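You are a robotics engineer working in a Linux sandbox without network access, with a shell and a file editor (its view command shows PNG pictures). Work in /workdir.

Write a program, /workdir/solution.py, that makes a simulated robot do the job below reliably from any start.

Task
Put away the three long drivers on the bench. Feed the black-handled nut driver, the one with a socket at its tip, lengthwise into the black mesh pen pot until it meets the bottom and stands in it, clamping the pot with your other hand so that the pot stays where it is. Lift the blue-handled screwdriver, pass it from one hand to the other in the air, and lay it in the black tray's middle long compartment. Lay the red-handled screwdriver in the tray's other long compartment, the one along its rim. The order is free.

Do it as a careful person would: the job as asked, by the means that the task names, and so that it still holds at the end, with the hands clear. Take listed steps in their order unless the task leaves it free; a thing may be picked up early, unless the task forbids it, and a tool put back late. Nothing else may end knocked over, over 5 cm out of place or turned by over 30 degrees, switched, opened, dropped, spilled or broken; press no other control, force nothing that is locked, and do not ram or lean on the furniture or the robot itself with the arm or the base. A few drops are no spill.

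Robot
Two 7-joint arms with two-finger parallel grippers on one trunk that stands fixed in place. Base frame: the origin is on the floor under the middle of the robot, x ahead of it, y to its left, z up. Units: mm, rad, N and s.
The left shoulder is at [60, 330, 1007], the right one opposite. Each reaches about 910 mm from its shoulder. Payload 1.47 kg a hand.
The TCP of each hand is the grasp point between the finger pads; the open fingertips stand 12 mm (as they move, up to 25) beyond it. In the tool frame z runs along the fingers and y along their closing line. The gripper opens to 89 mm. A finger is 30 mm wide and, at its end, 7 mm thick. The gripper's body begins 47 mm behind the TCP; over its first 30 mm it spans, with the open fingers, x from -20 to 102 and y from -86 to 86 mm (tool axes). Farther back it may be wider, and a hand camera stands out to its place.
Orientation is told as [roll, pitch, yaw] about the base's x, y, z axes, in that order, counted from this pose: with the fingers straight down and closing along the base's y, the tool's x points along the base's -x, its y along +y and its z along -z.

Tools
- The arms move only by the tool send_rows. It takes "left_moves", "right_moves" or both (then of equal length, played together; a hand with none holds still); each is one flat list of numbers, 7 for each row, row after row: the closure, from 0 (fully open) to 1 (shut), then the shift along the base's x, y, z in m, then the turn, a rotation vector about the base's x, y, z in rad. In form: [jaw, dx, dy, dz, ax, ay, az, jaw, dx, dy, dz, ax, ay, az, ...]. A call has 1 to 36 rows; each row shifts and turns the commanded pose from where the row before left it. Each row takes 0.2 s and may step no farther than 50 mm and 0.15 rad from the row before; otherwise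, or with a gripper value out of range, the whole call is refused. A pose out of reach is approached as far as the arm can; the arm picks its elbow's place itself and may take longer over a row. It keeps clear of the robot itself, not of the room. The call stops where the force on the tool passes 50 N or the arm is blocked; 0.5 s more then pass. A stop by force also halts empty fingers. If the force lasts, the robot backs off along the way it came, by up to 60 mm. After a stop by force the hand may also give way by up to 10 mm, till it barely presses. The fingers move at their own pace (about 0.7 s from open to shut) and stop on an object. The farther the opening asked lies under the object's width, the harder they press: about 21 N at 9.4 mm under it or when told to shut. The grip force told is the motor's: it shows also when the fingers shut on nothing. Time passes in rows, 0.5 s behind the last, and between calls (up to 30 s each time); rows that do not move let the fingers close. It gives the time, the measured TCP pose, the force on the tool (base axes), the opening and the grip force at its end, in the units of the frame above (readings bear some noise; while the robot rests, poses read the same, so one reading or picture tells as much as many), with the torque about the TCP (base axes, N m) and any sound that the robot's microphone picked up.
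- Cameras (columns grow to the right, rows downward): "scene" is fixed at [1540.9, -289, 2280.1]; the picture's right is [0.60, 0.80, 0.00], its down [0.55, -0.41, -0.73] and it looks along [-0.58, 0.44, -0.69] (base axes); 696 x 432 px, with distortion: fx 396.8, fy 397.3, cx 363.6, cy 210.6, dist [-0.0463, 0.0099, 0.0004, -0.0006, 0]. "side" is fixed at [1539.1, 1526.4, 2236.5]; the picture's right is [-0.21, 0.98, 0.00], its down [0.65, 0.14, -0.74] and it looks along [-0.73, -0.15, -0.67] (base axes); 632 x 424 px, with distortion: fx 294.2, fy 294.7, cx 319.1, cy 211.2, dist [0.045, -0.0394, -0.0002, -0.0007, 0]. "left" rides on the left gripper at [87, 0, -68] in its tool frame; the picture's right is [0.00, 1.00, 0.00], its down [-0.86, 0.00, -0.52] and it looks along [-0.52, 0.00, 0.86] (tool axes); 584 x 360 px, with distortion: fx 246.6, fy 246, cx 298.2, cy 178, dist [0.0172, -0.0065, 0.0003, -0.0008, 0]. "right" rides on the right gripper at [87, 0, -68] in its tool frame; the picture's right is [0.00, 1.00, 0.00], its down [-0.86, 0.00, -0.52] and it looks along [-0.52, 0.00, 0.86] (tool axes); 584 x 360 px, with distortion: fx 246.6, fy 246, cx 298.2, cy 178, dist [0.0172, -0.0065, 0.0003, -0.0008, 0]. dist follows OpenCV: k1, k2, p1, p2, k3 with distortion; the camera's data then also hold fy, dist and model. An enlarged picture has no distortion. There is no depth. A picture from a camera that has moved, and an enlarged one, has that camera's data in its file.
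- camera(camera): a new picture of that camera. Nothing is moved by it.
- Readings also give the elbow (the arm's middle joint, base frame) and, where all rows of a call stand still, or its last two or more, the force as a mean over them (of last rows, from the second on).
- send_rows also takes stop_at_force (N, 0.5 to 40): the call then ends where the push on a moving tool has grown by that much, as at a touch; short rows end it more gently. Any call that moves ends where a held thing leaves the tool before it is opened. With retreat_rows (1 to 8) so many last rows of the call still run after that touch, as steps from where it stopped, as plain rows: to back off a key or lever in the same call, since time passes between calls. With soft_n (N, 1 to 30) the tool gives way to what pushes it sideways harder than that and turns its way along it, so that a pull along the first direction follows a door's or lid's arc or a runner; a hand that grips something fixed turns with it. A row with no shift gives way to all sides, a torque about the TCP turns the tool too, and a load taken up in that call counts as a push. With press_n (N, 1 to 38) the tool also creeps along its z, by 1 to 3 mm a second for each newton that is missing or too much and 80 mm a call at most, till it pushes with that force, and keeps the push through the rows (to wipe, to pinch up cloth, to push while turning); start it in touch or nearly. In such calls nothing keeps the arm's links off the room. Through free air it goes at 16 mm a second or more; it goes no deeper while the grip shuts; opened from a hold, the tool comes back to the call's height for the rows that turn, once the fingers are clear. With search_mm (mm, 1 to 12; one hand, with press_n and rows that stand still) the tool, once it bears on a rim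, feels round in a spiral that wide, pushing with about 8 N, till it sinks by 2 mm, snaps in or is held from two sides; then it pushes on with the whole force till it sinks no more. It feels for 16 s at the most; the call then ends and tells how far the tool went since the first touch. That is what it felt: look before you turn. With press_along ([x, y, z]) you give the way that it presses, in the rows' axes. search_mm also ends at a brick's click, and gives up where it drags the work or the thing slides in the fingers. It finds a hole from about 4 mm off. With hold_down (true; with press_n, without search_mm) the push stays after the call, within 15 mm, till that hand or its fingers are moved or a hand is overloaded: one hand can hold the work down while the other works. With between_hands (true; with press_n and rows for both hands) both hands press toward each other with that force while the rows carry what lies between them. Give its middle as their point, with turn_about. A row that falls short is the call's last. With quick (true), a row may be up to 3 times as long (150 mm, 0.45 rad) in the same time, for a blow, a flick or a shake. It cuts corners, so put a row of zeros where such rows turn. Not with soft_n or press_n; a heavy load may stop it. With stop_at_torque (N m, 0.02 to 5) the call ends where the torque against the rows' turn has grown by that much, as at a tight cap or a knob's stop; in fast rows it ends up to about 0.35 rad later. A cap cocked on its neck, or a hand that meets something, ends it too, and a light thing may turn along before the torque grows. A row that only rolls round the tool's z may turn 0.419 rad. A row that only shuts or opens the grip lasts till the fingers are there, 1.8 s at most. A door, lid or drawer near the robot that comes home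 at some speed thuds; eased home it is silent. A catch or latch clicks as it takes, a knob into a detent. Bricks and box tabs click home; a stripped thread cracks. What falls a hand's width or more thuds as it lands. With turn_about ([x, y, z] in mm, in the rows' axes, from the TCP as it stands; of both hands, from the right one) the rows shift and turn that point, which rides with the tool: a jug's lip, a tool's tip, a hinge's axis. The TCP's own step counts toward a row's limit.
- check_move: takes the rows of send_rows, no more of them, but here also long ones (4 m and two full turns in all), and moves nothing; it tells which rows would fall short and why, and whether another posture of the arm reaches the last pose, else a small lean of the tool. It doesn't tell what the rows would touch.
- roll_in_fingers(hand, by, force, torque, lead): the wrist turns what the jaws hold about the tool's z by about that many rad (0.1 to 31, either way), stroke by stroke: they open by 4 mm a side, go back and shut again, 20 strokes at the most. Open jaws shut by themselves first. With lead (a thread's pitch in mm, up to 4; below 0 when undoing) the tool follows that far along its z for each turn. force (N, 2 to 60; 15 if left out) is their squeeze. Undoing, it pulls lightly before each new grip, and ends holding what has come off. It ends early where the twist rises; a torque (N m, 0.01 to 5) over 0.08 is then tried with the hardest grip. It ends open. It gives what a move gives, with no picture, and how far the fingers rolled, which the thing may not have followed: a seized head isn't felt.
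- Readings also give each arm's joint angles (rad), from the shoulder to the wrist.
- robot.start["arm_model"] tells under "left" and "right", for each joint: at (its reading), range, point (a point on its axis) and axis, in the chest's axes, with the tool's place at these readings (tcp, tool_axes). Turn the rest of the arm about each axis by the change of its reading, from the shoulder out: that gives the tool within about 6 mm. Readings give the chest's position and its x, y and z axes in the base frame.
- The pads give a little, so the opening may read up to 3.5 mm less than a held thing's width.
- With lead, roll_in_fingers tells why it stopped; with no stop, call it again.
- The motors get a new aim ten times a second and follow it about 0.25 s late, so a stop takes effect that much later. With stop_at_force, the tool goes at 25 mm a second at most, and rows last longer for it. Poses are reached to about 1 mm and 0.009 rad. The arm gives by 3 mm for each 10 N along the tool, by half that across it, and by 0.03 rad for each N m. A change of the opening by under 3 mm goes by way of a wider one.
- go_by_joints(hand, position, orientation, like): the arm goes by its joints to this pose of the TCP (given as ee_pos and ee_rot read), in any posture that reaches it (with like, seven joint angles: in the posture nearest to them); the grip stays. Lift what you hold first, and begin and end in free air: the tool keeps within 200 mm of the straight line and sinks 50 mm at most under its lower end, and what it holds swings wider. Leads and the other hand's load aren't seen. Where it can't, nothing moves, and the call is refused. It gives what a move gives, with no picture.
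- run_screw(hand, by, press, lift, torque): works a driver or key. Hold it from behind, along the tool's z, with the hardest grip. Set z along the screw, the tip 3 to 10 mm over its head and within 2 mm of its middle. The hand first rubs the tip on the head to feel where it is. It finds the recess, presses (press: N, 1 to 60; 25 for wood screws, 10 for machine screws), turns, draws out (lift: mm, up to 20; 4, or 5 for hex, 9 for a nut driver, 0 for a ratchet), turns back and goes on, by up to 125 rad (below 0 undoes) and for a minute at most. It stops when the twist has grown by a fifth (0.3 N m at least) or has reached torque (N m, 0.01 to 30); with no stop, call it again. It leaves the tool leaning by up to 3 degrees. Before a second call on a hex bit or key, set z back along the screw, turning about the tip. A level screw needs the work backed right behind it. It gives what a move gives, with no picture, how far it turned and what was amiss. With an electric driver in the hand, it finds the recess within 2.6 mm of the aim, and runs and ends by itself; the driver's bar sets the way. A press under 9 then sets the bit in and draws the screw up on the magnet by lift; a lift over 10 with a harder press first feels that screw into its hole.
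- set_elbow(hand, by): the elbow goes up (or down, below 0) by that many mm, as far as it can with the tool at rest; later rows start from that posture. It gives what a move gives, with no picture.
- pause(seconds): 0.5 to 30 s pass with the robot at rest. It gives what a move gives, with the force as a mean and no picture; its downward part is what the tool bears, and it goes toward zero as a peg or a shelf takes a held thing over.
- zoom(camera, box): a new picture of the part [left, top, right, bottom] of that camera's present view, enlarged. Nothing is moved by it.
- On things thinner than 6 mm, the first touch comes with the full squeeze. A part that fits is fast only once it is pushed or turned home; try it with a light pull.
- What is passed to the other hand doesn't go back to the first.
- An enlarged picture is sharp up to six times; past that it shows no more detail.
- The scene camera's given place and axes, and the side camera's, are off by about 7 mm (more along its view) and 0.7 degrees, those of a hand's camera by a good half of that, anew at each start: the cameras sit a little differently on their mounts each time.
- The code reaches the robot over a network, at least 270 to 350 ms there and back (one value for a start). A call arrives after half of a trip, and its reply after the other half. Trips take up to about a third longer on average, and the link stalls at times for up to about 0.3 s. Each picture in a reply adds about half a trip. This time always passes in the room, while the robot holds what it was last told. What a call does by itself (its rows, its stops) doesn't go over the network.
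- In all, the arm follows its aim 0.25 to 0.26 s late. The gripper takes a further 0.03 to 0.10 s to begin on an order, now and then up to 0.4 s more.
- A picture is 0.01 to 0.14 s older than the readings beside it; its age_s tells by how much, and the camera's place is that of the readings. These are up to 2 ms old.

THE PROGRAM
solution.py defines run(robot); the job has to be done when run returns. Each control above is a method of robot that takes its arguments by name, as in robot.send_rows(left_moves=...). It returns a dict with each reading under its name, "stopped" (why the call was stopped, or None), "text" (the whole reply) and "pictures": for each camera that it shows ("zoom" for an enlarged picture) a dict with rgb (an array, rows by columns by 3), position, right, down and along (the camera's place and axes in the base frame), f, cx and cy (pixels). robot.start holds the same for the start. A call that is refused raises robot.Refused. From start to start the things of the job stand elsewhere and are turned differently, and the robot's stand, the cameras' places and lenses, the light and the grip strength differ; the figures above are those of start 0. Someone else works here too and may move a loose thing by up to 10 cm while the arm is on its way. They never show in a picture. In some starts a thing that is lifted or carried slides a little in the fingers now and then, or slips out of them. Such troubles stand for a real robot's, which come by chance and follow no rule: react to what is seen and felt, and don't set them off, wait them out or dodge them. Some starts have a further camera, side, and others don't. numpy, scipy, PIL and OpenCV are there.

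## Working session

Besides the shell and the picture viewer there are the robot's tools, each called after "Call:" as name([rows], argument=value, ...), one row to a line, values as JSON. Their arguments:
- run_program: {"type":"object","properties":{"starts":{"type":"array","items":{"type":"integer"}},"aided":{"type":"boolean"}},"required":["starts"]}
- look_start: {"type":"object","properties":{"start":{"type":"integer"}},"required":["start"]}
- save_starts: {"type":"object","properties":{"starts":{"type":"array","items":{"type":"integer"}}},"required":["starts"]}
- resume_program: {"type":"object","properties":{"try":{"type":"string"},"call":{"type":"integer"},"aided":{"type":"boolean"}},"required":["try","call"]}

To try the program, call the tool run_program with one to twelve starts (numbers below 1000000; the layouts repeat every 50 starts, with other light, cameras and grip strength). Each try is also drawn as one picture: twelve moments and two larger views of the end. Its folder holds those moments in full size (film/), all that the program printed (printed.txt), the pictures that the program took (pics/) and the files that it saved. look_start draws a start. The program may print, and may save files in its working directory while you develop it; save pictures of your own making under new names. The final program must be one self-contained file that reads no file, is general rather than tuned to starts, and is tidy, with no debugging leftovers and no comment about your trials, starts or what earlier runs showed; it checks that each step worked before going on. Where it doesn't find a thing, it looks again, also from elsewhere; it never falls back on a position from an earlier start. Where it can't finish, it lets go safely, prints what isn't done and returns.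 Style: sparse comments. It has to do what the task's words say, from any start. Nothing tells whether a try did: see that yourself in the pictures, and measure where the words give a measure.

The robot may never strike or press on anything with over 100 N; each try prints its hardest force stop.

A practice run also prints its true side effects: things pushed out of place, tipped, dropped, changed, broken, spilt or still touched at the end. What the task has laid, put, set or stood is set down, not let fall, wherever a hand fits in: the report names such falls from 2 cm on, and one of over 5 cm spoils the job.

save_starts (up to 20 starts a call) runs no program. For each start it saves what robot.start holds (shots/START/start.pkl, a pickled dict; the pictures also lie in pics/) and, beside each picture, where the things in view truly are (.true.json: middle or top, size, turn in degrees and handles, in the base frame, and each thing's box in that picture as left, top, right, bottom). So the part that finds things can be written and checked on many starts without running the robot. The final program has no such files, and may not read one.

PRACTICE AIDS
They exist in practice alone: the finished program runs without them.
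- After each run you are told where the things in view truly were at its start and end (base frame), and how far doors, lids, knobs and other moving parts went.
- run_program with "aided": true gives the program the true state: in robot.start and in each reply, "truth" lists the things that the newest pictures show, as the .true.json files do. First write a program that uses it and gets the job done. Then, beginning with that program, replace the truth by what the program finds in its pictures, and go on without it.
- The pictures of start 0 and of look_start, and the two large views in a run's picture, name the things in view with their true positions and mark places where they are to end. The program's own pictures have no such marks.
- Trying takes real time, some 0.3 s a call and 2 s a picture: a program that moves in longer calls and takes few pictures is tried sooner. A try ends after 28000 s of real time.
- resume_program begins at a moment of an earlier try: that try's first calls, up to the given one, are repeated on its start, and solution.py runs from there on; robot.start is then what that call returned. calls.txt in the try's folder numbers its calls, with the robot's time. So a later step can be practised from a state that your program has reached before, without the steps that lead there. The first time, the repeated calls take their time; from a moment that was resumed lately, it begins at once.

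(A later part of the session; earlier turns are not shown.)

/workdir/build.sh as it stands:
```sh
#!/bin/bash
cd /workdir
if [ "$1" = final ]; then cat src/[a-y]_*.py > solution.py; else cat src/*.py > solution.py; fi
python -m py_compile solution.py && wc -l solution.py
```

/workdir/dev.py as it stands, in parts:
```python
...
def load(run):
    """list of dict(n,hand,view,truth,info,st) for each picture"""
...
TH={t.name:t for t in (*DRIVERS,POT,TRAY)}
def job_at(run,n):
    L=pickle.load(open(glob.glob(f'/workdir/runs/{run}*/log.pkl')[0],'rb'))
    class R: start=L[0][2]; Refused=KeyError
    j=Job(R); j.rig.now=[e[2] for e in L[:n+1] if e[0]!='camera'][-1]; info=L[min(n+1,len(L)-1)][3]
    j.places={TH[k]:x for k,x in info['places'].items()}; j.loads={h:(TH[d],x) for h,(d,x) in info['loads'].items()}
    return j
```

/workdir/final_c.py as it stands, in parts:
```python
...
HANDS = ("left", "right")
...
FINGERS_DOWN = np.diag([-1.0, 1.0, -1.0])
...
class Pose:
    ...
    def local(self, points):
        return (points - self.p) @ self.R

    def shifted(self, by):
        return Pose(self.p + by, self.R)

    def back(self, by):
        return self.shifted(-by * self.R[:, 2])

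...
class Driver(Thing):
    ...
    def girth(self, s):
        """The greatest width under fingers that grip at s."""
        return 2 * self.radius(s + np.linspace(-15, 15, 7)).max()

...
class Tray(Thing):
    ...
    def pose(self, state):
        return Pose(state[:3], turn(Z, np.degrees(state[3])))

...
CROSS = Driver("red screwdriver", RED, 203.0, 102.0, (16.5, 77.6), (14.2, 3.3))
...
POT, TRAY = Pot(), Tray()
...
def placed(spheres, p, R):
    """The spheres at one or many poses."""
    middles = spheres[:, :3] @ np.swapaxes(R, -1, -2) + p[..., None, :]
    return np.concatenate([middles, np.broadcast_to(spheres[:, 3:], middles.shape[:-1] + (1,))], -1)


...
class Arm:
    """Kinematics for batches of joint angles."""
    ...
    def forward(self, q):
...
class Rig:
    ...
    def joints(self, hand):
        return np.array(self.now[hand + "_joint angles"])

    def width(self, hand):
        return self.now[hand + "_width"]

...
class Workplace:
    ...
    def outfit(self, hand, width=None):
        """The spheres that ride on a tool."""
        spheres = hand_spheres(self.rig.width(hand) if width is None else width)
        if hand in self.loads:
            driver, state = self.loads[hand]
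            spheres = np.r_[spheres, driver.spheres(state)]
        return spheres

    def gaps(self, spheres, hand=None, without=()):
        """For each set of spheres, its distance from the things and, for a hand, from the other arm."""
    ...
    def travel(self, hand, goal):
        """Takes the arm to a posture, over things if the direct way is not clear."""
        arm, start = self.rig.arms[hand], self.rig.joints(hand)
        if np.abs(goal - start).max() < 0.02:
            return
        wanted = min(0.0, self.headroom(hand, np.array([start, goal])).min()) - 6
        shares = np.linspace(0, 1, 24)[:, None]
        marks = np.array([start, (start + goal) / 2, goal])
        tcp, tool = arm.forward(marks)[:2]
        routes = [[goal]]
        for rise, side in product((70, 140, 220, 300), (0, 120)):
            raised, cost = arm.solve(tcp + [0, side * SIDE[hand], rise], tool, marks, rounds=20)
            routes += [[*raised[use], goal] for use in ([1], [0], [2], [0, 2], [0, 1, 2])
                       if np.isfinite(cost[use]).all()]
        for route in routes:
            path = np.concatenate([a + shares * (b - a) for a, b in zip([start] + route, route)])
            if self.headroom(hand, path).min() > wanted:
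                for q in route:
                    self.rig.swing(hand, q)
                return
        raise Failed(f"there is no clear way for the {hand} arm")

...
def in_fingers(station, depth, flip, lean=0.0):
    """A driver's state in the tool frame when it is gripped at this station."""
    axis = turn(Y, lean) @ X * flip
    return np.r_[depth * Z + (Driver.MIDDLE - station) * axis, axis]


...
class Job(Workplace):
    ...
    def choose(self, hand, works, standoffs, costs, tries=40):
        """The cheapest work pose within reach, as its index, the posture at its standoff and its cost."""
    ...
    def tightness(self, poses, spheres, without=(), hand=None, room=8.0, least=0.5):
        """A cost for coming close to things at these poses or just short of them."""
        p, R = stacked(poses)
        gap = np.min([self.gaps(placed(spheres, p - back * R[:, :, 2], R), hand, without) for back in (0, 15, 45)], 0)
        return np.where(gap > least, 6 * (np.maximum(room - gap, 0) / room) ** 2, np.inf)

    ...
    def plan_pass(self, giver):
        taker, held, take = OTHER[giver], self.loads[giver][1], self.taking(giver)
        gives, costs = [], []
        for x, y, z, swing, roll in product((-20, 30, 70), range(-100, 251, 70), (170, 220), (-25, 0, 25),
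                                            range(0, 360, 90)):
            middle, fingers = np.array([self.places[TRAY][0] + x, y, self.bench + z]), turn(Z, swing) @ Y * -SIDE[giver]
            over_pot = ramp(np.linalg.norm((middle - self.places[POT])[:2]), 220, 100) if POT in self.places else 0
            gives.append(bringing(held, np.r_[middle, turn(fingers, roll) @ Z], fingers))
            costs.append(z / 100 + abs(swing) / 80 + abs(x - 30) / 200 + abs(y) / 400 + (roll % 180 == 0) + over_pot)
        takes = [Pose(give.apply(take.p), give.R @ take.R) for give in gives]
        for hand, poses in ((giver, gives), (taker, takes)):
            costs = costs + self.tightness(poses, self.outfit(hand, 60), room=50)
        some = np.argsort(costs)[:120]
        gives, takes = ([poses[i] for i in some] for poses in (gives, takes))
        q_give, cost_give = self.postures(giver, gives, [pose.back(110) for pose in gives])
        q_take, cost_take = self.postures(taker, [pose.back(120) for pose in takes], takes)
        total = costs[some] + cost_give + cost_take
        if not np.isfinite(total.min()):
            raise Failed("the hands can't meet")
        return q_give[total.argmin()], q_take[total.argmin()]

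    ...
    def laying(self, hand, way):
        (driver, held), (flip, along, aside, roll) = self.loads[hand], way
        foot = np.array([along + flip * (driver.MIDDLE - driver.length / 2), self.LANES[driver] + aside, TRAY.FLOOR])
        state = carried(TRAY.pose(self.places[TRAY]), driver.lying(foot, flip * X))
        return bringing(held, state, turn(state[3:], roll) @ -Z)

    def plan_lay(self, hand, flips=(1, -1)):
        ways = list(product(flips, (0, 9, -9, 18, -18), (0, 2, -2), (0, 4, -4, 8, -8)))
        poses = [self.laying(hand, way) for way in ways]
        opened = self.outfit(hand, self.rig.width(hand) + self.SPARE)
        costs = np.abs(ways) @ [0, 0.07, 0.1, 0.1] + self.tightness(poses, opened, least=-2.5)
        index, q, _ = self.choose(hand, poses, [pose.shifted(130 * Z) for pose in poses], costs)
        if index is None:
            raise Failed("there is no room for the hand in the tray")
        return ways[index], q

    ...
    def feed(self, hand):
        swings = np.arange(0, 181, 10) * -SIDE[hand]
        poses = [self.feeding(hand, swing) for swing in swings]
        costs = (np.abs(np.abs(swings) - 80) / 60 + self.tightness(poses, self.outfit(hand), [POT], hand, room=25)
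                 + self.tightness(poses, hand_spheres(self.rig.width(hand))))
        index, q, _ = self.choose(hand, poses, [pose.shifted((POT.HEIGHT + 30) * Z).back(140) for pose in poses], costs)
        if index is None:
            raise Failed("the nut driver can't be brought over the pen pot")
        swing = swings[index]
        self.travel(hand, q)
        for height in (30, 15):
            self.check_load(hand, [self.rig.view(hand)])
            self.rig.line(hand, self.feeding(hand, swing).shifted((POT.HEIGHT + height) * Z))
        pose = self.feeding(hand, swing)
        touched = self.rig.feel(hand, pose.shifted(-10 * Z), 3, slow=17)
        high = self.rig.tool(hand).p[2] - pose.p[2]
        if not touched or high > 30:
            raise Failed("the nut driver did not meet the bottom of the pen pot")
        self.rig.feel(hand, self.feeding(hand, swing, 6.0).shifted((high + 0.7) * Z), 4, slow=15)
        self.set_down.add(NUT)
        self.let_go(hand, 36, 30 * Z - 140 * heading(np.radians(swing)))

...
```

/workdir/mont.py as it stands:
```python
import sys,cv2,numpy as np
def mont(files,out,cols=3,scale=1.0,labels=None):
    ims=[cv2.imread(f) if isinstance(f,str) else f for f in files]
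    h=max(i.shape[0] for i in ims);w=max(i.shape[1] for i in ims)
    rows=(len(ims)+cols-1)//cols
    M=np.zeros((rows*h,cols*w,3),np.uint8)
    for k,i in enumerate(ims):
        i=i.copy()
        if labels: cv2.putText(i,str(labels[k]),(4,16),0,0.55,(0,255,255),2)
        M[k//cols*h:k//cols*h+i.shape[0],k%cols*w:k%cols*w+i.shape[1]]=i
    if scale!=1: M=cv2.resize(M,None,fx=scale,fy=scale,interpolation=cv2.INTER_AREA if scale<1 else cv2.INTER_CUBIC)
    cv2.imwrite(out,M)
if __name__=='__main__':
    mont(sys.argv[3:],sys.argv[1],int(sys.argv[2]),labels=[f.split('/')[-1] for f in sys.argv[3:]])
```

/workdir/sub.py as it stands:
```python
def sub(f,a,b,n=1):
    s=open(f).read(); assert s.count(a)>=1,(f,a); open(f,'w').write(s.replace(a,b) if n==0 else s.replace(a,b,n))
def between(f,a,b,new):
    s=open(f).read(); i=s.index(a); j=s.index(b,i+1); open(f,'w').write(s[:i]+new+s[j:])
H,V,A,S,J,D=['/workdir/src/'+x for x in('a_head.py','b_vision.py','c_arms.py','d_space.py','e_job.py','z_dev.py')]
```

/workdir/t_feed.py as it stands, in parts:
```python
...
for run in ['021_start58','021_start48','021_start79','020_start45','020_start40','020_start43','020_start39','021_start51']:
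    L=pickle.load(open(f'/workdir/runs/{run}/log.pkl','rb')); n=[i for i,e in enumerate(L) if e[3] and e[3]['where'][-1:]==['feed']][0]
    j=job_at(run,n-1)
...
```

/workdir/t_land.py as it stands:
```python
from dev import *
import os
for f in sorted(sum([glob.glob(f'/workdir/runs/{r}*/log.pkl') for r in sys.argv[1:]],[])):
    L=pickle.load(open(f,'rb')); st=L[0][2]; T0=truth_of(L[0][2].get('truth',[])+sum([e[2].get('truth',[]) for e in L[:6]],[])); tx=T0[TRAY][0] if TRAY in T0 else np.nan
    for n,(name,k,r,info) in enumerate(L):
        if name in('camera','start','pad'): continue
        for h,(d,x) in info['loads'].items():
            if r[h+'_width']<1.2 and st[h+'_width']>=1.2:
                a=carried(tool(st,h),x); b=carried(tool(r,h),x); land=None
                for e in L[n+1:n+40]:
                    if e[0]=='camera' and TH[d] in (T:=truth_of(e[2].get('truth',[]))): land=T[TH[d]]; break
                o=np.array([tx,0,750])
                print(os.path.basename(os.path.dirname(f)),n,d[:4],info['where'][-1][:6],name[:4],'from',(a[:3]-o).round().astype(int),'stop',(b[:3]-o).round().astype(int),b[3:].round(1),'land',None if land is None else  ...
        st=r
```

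```bash
cd /workdir && cat > t_sag.py <<'E'
from dev import *
import collections,os
rows=collections.defaultdict(list)
for f in sorted(sum([glob.glob(f'/workdir/runs/{r}*/log.pkl') for r in sys.argv[1:]],[])):
    L=pickle.load(open(f,'rb')); st=L[0][2]; arms={h:Arm(st,h) for h in HANDS}; cur=None
    def flush():
        global cur
        if cur: 
            P=np.concatenate(cur[1]); rows[cur[0]].append((P[0,0],P[-1,0],P[:,0].min(),P[:,2].max(),len(cur[1])))
        cur=None
    for n,(name,k,r,info) in enumerate(L):
        if name=='go_by_joints' and k['hand'] in info['loads'] and 'tray' in info['places']:
            h=k['hand']; a=np.array(st[h+'_joint angles']); b=np.array(k['like']); d,x=info['loads'][h]
            p,R=arms[h].forward(a+np.linspace(0,1,30)[:,None]*(b-a))[:2]
            p=p+R@x[:3]-[info['places']['tray'][0],0,750]
            key=(d[:3],info['where'][-1])
            if cur and cur[0]!=key: flush()
            cur=cur or (key,[]); cur[1].append(p)
        else: flush()
        if name not in('camera',): st=r
for k,v in rows.items():
    v=np.array(v); print(k,len(v),'start',np.percentile(v[:,0],[10,50,90]).round(),'end',np.percentile(v[:,1],[10,50,90]).round(),'minx',np.percentile(v[:,2],[0,10,50,90]).round(),'maxz',np.percentile(v[:,3],[50,100]).round(),'legs',np.bincount(v[:,4].astype(int)))
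E
python t_sag.py 024 025 026 037
```

```text
('red', 'lay') 41 start [-3. -0.  2.] end [49. 49. 50.] minx [-80.  -3.  -0.   2.] maxz [150. 174.] legs [ 0 41]
('blu', 'hand_over') 40 start [-2.  0. 15.] end [-20.  30.  70.] minx [-77. -65. -46. -17.] maxz [178. 221.] legs [ 0 16 24]
('blu', 'lay') 50 start [-53.  31.  68.] end [-55. -55.  55.] minx [-84. -55. -55.  54.] maxz [224. 311.] legs [ 0 27 22  1]
('nut', 'feed') 46 start [11. 78. 93.] end [-28.  19.  33.] minx [-88. -52. -20.   9.] maxz [307. 312.] legs [ 0 10 36]
('nut', 'stand') 9 start [-6. 16. 80.] end [ 10.  59. 108.] minx [-37.  -7.  16.  64.] maxz [156. 306.] legs [0 7 2]
```

```bash
cd /workdir && python t_land.py 018 019 020 021 022 024 025 026 2>&1 | grep -v "nut" | grep -v " pick " | cut -c1-190; python - <<'E'
import glob,json,numpy as np
# nearest clutter behind the drivers, relative to the tray's middle
for s in sorted(glob.glob('/workdir/shots/*'))[:3]:
    T={}
    for f in glob.glob(s+'/pics/*.true.json'):
        for t in json.load(open(f))['things']:
            if 'centre' in t: T[t['name']]=t
    tx=T['tool tray']['centre'][0]
    print(s,tx,[(n[:12],int(t['centre'][0]-tx),int(t['centre'][1])) for n,t in sorted(T.items(),key=lambda a:a[1]['centre'][0]) if t['centre'][0]-tx<220 and abs(t['centre'][1])<600 and t['centre'][2]>700])
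E
```

```text
018_start13 27 red  lay go_b from [  93 -160  208] stop [  51 -292  148] [-1.  -0.  -0.1] land (array([  51, -274,   16]), array([-1.,  0.]))
019_start25 59 blue lay send from [ -53 -318  150] stop [ -53 -317   80] [ 1.  -0.  -0.1] land (array([ -85, -320,   11]), array([ 1., -0.]))
019_start25 77 blue lay go_b from [  -9 -323  153] stop [ -53 -317  150] [ 1.   0.  -0.1] land (array([ -48, -321,   12]), array([1. , 0.1]))
021_start58 49 blue hand_o go_b from [-45 431 127] stop [-42 286 143] [ 1.  -0.2  0.2] land (array([-76, 365,   7]), array([ 0.2, -1. ]))
022_start101 16 red  lay go_b from [-111 -107  146] stop [ -27 -125  196] [-0.6 -0.6  0.4] land (array([ -52, -166,   12]), array([-0.8,  0.6]))
022_start101 30 red  lay go_b from [ -50 -168  142] stop [ -33 -158  201] [-0.3 -0.9  0.3] land (array([ -67, -187,   43]), array([ 0.2, -1. ]))
022_start101 102 blue lay send from [  57 -321  147] stop [  56 -319   68] [-1. -0. -0.] land (array([  59, -323,   11]), array([-1. , -0.1]))
022_start104 64 blue lay go_b from [-17 176 218] stop [ -52 -315  149] [ 1.  -0.  -0.1] land (array([ -65, -310,   11]), array([ 1., -0.]))
022_start104 85 blue lay send from [ -53 -315   69] stop [ -53 -315   65] [ 1.  -0.  -0.1] land (array([ -52, -310,   11]), array([ 1., -0.]))
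022_start107 61 blue lay send from [ -53 -315   69] stop [ -54 -315   65] [ 1.   0.  -0.1] land (array([ -60, -319,   12]), array([1. , 0.1]))
022_start110 19 red  lay send from [  49 -240  148] stop [  50 -242   69] [-1.  -0.  -0.1] land (array([  50, -253,   19]), array([-1.,  0.]))
022_start110 36 red  lay go_b from [  50 -254  158] stop [  49 -241  148] [-1.   0.  -0.1] land (array([  48, -235,   19]), array([-1., -0.]))
022_start110 93 blue lay send from [ -53 -316  147] stop [ -53 -313   69] [ 1.  0. -0.] land (array([ -63, -309,   11]), array([ 1., -0.]))
022_start110 111 blue lay go_b from [   1 -309  150] stop [ -52 -315  149] [ 1.  0. -0.] land (array([ -48, -319,   12]), array([1., 0.]))
022_start113 22 red  lay go_b from [-27 -54 146] stop [ -51 -292  148] [ 1.   0.  -0.1] land (array([ -59, -309,   19]), array([ 1. , -0.1]))
022_start113 73 blue hand_o go_b from [  1 210 145] stop [  0 165 164] [-0.7  0.4  0.6] land (array([-505,  265, -743]), array([-0.8,  0.6]))
022_start116 25 red  lay send from [  56 -192  147] stop [  54 -191   67] [-1.  -0.  -0.1] land (array([  56, -190,   19]), array([-1.,  0.]))
022_start116 46 red  lay send from [  50 -191   67] stop [  49 -192   62] [-1.  -0.  -0.1] land (array([  50, -195,   19]), array([-1.,  0.]))
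022_start116 97 blue hand_o send from [-24 180 218] stop [-24 180 218] [ 1.  -0.1  0. ] land (array([-938,  406, -743]), array([-0.7, -0.7]))
022_start122 19 red  lay send from [  49 -243  148] stop [  50 -242   68] [-1.  -0.  -0.1] land (array([  49, -248,   19]), array([-1.,  0.]))
022_start122 50 red  lay go_b from [  38 -239  153] stop [  50 -242  148] [-1.  -0.  -0.1] land (array([  43, -245,   19]), array([-1.,  0.]))
022_start122 68 red  lay send from [  49 -243  149] stop [  49 -242   68] [-1.  -0.  -0.1] land (array([  49, -243,   19]), array([-1.,  0.]))
022_start122 89 red  lay send from [  50 -243   67] stop [  50 -243   67] [-1.  -0.  -0.1] land (array([  51, -244,   19]), array([-1., -0.]))
022_start125 22 red  lay go_b from [-70 -23 145] stop [  3 -90 196] [-0.6 -0.6  0.5] land (array([   3, -163,   15]), array([-1. , -0.1]))
022_start125 40 red  lay send from [ -50 -244   68] stop [ -48 -243   62] [ 1.  -0.  -0.1] land (array([ -52, -247,   19]), array([ 1., -0.]))
022_start125 58 red  lay go_b from [  -1 -246  159] stop [  50 -242  148] [-1.  -0.  -0.1] land (array([  45, -246,   19]), array([-1. ,  0.2]))
022_start128 16 red  lay go_b from [ 76  49 145] stop [  55 -242  148] [-1.  -0.  -0.1] land (array([  54, -239,   19]), array([-1. ,  0.1]))
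022_start128 36 red  lay send from [  51 -242   70] stop [  50 -242   63] [-1.   0.  -0.1] land (array([  45, -227,   14]), array([-1.,  0.]))
025_start212 39 red  lay send from [  49 -290  147] stop [  49 -291   68] [-1.  -0.  -0.1] land (array([  49, -300,   12]), array([-1.,  0.]))
025_start213 44 blue hand_o send from [ -6 162 135] stop [ 21 121 125] [-0.5  0.8  0.1] land (array([ -3, 127,  15]), array([-0.5,  0.9]))
/workdir/shots/0 550.0 [('cross screwd', -80, 179), ('flat screwdr', 0, 220), ('tool tray', 0, -320), ('pen pot', 60, -15), ('nut driver', 83, 333)]
/workdir/shots/1 450.0 [('cross screwd', -114, -55), ('flat screwdr', -59, 326), ('pen pot', -7, -91), ('tool tray', 0, -320), ('nut driver', 80, 220), ('tall capacit', 158, -110), ('block batter', 160, 75), ('bolt', 165, -165), ('wide capacit', 180, -290), ('worn eraser', 199, -350), ('spare rectif', 200, -428)]Traceback (most recent call last):
  File "<stdin>", line 8, in <module>
KeyError: 'tool tray'
```

```bash
cd /workdir && cp -r src src_c && python - <<'E'
from sub import *
sub(S,'''        routes = [[goal]]
        for rise, side in product((70, 140, 220, 300), (0, 120)):
''','''        routes, rises = [[goal]], (70, 140, 220, 300)
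        if hand in self.loads and tcp[1, 0] < tcp[::2, 0].mean() - 30:
            # A load is not swung out towards the bench's front edge.
            tcp[1, 0] = tcp[::2, 0].mean()
            routes, rises = [], (0, *rises)
        for rise, side in product(rises, (0, 120)):
''')
sub(J,'''        costs = np.abs(ways) @ [0, 0.07, 0.1, 0.1] + self.tightness(poses, opened, least=-2.5)
''','''        costs = (np.abs(ways) @ [0, 0.07, 0.1, 0.1] + self.tightness(poses, opened, least=-2.5)
                 + self.tightness(poses, opened, [TRAY, *self.LANES], room=12))
''')
sub(J,'''        index, q, _ = self.choose(hand, poses, [pose.shifted((POT.HEIGHT + 30) * Z).back(140) for pose in poses], costs)
''','''        standoffs = [pose.shifted((POT.HEIGHT + 30) * Z).back(140) for pose in poses]
        standoffs = [pose.shifted(max(0, self.places.get(TRAY, pose.p)[0] + 40 - pose.p[0]) * X) for pose in standoffs]
        index, q, _ = self.choose(hand, poses, standoffs, costs)
''')
sub(J,'abs(x - 30) / 200','abs(x - 45) / 80')
E
cat > t_dry.py <<'E'
# plans feed / lay / pass again at logged moments, with the arm moved in thought only
import sys,os
SRC=os.environ.get('SRC','src')
import glob,json,pickle,time
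code=open('/workdir/dev.py').read().replace('/workdir/src/','/workdir/'+SRC+'/')
exec(code)
import collections
class Stop(Exception): pass
rows=collections.defaultdict(list)
for f in sorted(sum([glob.glob(f'/workdir/runs/{r}*/log.pkl') for r in sys.argv[1:]],[])):
    L=pickle.load(open(f,'rb')); run=os.path.basename(os.path.dirname(f))
    for n in range(2,len(L)):
        name,k,r,info=L[n]
        if not info or not info['loads'] or 'tray' not in info['places'] or not L[n-1][3]: continue
        ph=info['where'][-1]
        if ph not in('feed','lay','hand_over') or L[n-1][3]['where'][-1:]==[ph] or ph in L[n-1][3]['where']: continue
        class R: start=L[0][2]; Refused=KeyError
        j=Job(R); j.rig.now=dict([e[2] for e in L[:n] if e[0]!='camera'][-1])
        j.places={TH[a]:x for a,x in info['places'].items()}; j.loads={h:(TH[d],x) for h,(d,x) in info['loads'].items()}
        (h,(d,x)),=j.loads.items(); P=[]
        def swing(hand,q):
            a=j.rig.joints(hand); p,Rm=j.rig.arms[hand].forward(a+np.linspace(0,1,30)[:,None]*(q-a))[:2]
            if hand==h: P.append(p+Rm@x[:3]-[j.places[TRAY][0],0,750])
            j.rig.now[hand+'_joint angles']=q; j.rig.now[hand+'_ee_pos']=p[-1]; j.rig.now[hand+'_ee_rot']=Rotation.from_matrix(Rm[-1]@FINGERS_DOWN).as_euler('xyz')
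        def stop(*a,**k): raise Stop
        j.rig.swing=swing; j.rig.view=stop; j.rig.grip=lambda *a:None
        try: getattr(j,ph)(h)
        except Stop: pass
        except Failed as e: print(run,n,ph,e); continue
        if P:
            Q=np.concatenate(P); rows[d.name[:3],ph].append((Q[0,0],Q[-1,0],Q[:,0].min(),Q[:,2].max(),len(P),Q[:,0].max()))
for k,v in rows.items():
    v=np.array(v); print(k,len(v),'end',np.percentile(v[:,1],[10,50,90]).round(),'minx',np.percentile(v[:,2],[0,10,50,90]).round(),'maxx',v[:,5].max().round(),'maxz',np.percentile(v[:,3],[50,100]).round(),'legs',np.bincount(v[:,4].astype(int)))
E
(SRC=src_c python t_dry.py 020 021 024 025 026 > /tmp/old.txt 2>&1 &) ; python t_dry.py 020 021 024 025 026 > /tmp/new.txt 2>&1; sleep 5; cat /tmp/old.txt; echo; cat /tmp/new.txt
```

```text
('red', 'lay') 60 end [49. 49. 50.] minx [-88. -50.  -0.   1.] maxx 108.0 maxz [150. 287.] legs [ 0 58  2]
('blu', 'hand_over') 62 end [-20.  30.  70.] minx [-78. -61. -41.  -7.] maxx 86.0 maxz [179. 310.] legs [ 0 25 35  2]
('blu', 'lay') 64 end [-55. -55.  54.] minx [-107.  -67.  -55.   52.] maxx 147.0 maxz [219. 312.] legs [ 0 11 38 15]
('nut', 'feed') 69 end [-28.  19.  42.] minx [-88. -60. -17.  11.] maxx 146.0 maxz [308. 312.] legs [ 0 15 54]

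('red', 'lay') 60 end [49. 49. 50.] minx [-88. -50.  -0.   1.] maxx 108.0 maxz [150. 287.] legs [ 0 58  2]
('blu', 'hand_over') 62 end [30. 30. 70.] minx [-36. -12.  -2.   9.] maxx 86.0 maxz [220. 310.] legs [ 0  2 59  1]
('blu', 'lay') 64 end [-55. -55.  54.] minx [-69. -55. -55.  52.] maxx 147.0 maxz [219. 312.] legs [ 0 10 39 15]
('nut', 'feed') 69 end [40. 42. 43.] minx [-18.   6.  32.  40.] maxx 146.0 maxz [308. 312.] legs [ 0  2 67]
```

```bash
cd /workdir && cat > t_laypot.py <<'E'
import sys,os
SRC=os.environ.get('SRC','src')
exec(open('/workdir/dev.py').read().replace('/workdir/src/','/workdir/'+SRC+'/'))
run='026_start227'
L=pickle.load(open(f'/workdir/runs/{run}/log.pkl','rb')); n=[i for i,e in enumerate(L) if e[3] and e[3]['where'][-1:]==['lay']][0]
j=job_at(run,n-1); j.places={TRAY:np.array([501,-367,750,0.0])}
for dy in (177,168):
  for px in (440,500,530,566,600):
    out=[]
    for st,flip,lean in ((33,-1,-7),(33,1,0),(55,-1,0),(89,-1,0),(89,1,0)):
        j.places[POT]=np.array([px,-367+dy,750.]); j.loads={'right':(CROSS,in_fingers(st,12,flip,lean))}
        j.rig.now=dict(j.rig.now,right_width=CROSS.girth(st)-1)
        try:
            way,q=j.plan_lay('right'); p=j.laying('right',way); sp=j.outfit('right',j.rig.width('right')+5)
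            g=min(j.gaps(placed(sp,p.p+z*Z,p.R),without=[TRAY]) for z in range(0,80,5))
            out.append(f'{way}:{g:.0f}'.replace(' ',''))
        except Failed as e: out.append('x')
    print(dy,px,*out)
E
SRC=src_c python t_laypot.py; echo; python t_laypot.py
```

```text
177 440 (-1,0,0,0):53 (-1,0,0,4):39 (-1,0,0,0):53 (-1,0,0,0):31 (1,0,0,0):17
177 500 (-1,0,0,0):20 (1,0,0,0):24 (-1,0,0,0):9 (-1,9,2,-8):4 (1,-9,2,8):3
177 530 (-1,9,0,0):5 (1,0,0,0):38 (-1,18,0,0):2 (-1,0,2,-8):4 (1,0,0,0):7
177 566 (-1,-9,2,-8):1 (1,0,0,0):46 (-1,-9,0,0):1 (-1,0,0,0):20 (1,0,0,0):34
177 600 (-1,0,0,0):7 (1,0,0,0):53 (-1,0,0,0):18 (-1,0,0,0):40 (1,0,0,0):40
168 440 (-1,0,0,0):44 (-1,0,0,4):31 (-1,0,0,0):44 (-1,0,0,0):25 (1,0,0,0):11
168 500 (-1,0,0,0):15 (1,0,0,0):20 (-1,0,0,0):3 (-1,18,0,-8):1 (1,-18,0,8):0
168 530 (-1,18,0,0):5 (1,0,0,0):30 (-1,18,2,-8):-0 (-1,-18,0,-4):4 (1,-9,0,0):7
168 566 (1,0,-2,-8):46 (1,0,0,0):38 (-1,-18,0,0):0 (-1,0,0,0):14 (1,0,0,0):28
168 600 (-1,0,0,0):1 (1,0,0,0):44 (-1,0,0,0):13 (-1,0,0,0):31 (1,0,0,0):31

177 440 (-1,0,0,0):53 (-1,0,0,4):39 (-1,0,0,0):53 (-1,0,0,0):31 (1,0,0,0):17
177 500 (-1,0,0,0):20 (1,0,0,0):24 (-1,0,0,0):9 (-1,18,2,-8):8 (1,-18,2,8):7
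177 530 (-1,18,0,0):11 (1,0,0,0):38 (1,0,-2,-8):27 (-1,-18,0,0):7 (1,-9,0,0):13
177 566 (1,0,-2,-8):53 (1,0,0,0):46 (-1,-18,0,0):7 (-1,0,0,0):20 (1,0,0,0):34
177 600 (-1,-9,0,0):14 (1,0,0,0):53 (-1,0,0,0):18 (-1,0,0,0):40 (1,0,0,0):40
168 440 (-1,0,0,0):44 (-1,0,0,4):31 (-1,0,0,0):44 (-1,0,0,0):25 (1,0,0,0):11
168 500 (-1,0,0,0):15 (1,0,0,0):20 (-1,9,0,0):10 (-1,18,0,-8):1 (1,-18,-2,8):2
168 530 (-1,18,2,-8):9 (1,0,0,0):30 (1,0,-2,-8):22 (-1,-18,2,-8):6 (1,-18,0,0):14
168 566 (1,0,-2,-8):46 (1,0,0,0):38 (1,0,-2,-8):43 (-1,0,0,0):14 (1,0,0,0):28
168 600 (-1,-9,0,0):8 (1,0,0,0):44 (-1,0,0,0):13 (-1,0,0,0):31 (1,0,0,0):31
```

```bash
cd /workdir && python - <<'E'
from dev import *
import os
D={}
for f in sorted(glob.glob('runs/*/log.pkl')):
    s=int(f.split('start')[1].split('/')[0])%50
    if s in D: continue
    L=pickle.load(open(f,'rb'))
    for e in L:
        if e[3] and 'tray' in e[3]['places'] and 'pen pot' in e[3]['places']:
            D[s]=TRAY.pose(e[3]['places']['tray']).local(e[3]['places']['pen pot'])[:2]; break
print(len(D),[(s,*v.round().astype(int).tolist()) for s,v in sorted(D.items(),key=lambda a:a[1][1])][:14])
E
grep -l "did not come to rest" runs/0{27,28,33,34,38}_*/printed.txt
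```

```text
runs/028_start1054/printed.txt
runs/038_start1095/printed.txtTraceback (most recent call last):
  File "<stdin>", line 9, in <module>
KeyError: 'places'
```

```bash
cd /workdir && python - <<'E'
from dev import *
import os
D={}
for f in sorted(glob.glob('runs/*/log.pkl'))[::-1]:
    s=int(f.split('start')[1].split('/')[0])%50
    if s in D: continue
    L=pickle.load(open(f,'rb'))
    for e in L:
        P=(e[3] or {}).get('places',{})
        if 'tray' in P and 'pen pot' in P:
            D[s]=TRAY.pose(P['tray']).local(P['pen pot'])[:2]; break
print(len(D),[(s,*v.round().astype(int).tolist()) for s,v in sorted(D.items(),key=lambda a:a[1][1])][:14])
E
```

```text
50 [(45, 64, 181), (41, 54, 190), (29, -31, 197), (31, 61, 198), (34, 50, 199), (44, 19, 199), (22, -45, 204), (37, -14, 208), (27, 56, 214), (32, -44, 217), (6, 55, 217), (36, -8, 218), (18, 55, 219), (1, -6, 229)]
```

```bash
cd /workdir && python - <<'E'
from sub import *
sub(J,'[TRAY, *self.LANES], room=12))','[TRAY, *self.LANES], room=15))')
E
./build.sh final && awk 'length>120' solution.py | wc -l && diff final_c.py solution.py; cp solution.py final_d.py
```

```text
1629 solution.py
0
901,902c901,906
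<         routes = [[goal]]
<         for rise, side in product((70, 140, 220, 300), (0, 120)):
---
>         routes, rises = [[goal]], (70, 140, 220, 300)
>         if hand in self.loads and tcp[1, 0] < tcp[::2, 0].mean() - 30:
>             # A load is not swung out towards the bench's front edge.
>             tcp[1, 0] = tcp[::2, 0].mean()
>             routes, rises = [], (0, *rises)
>         for rise, side in product(rises, (0, 120)):
1328c1332
<             costs.append(z / 100 + abs(swing) / 80 + abs(x - 30) / 200 + abs(y) / 400 + (roll % 180 == 0) + over_pot)
---
>             costs.append(z / 100 + abs(swing) / 80 + abs(x - 45) / 80 + abs(y) / 400 + (roll % 180 == 0) + over_pot)
1380c1384,1385
<         costs = np.abs(ways) @ [0, 0.07, 0.1, 0.1] + self.tightness(poses, opened, least=-2.5)
---
>         costs = (np.abs(ways) @ [0, 0.07, 0.1, 0.1] + self.tightness(poses, opened, least=-2.5)
>                  + self.tightness(poses, opened, [TRAY, *self.LANES], room=15))
1494c1499,1501
<         index, q, _ = self.choose(hand, poses, [pose.shifted((POT.HEIGHT + 30) * Z).back(140) for pose in poses], costs)
---
>         standoffs = [pose.shifted((POT.HEIGHT + 30) * Z).back(140) for pose in poses]
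>         standoffs = [pose.shifted(max(0, self.places.get(TRAY, pose.p)[0] + 40 - pose.p[0]) * X) for pose in standoffs]
>         index, q, _ = self.choose(hand, poses, standoffs, costs)
```

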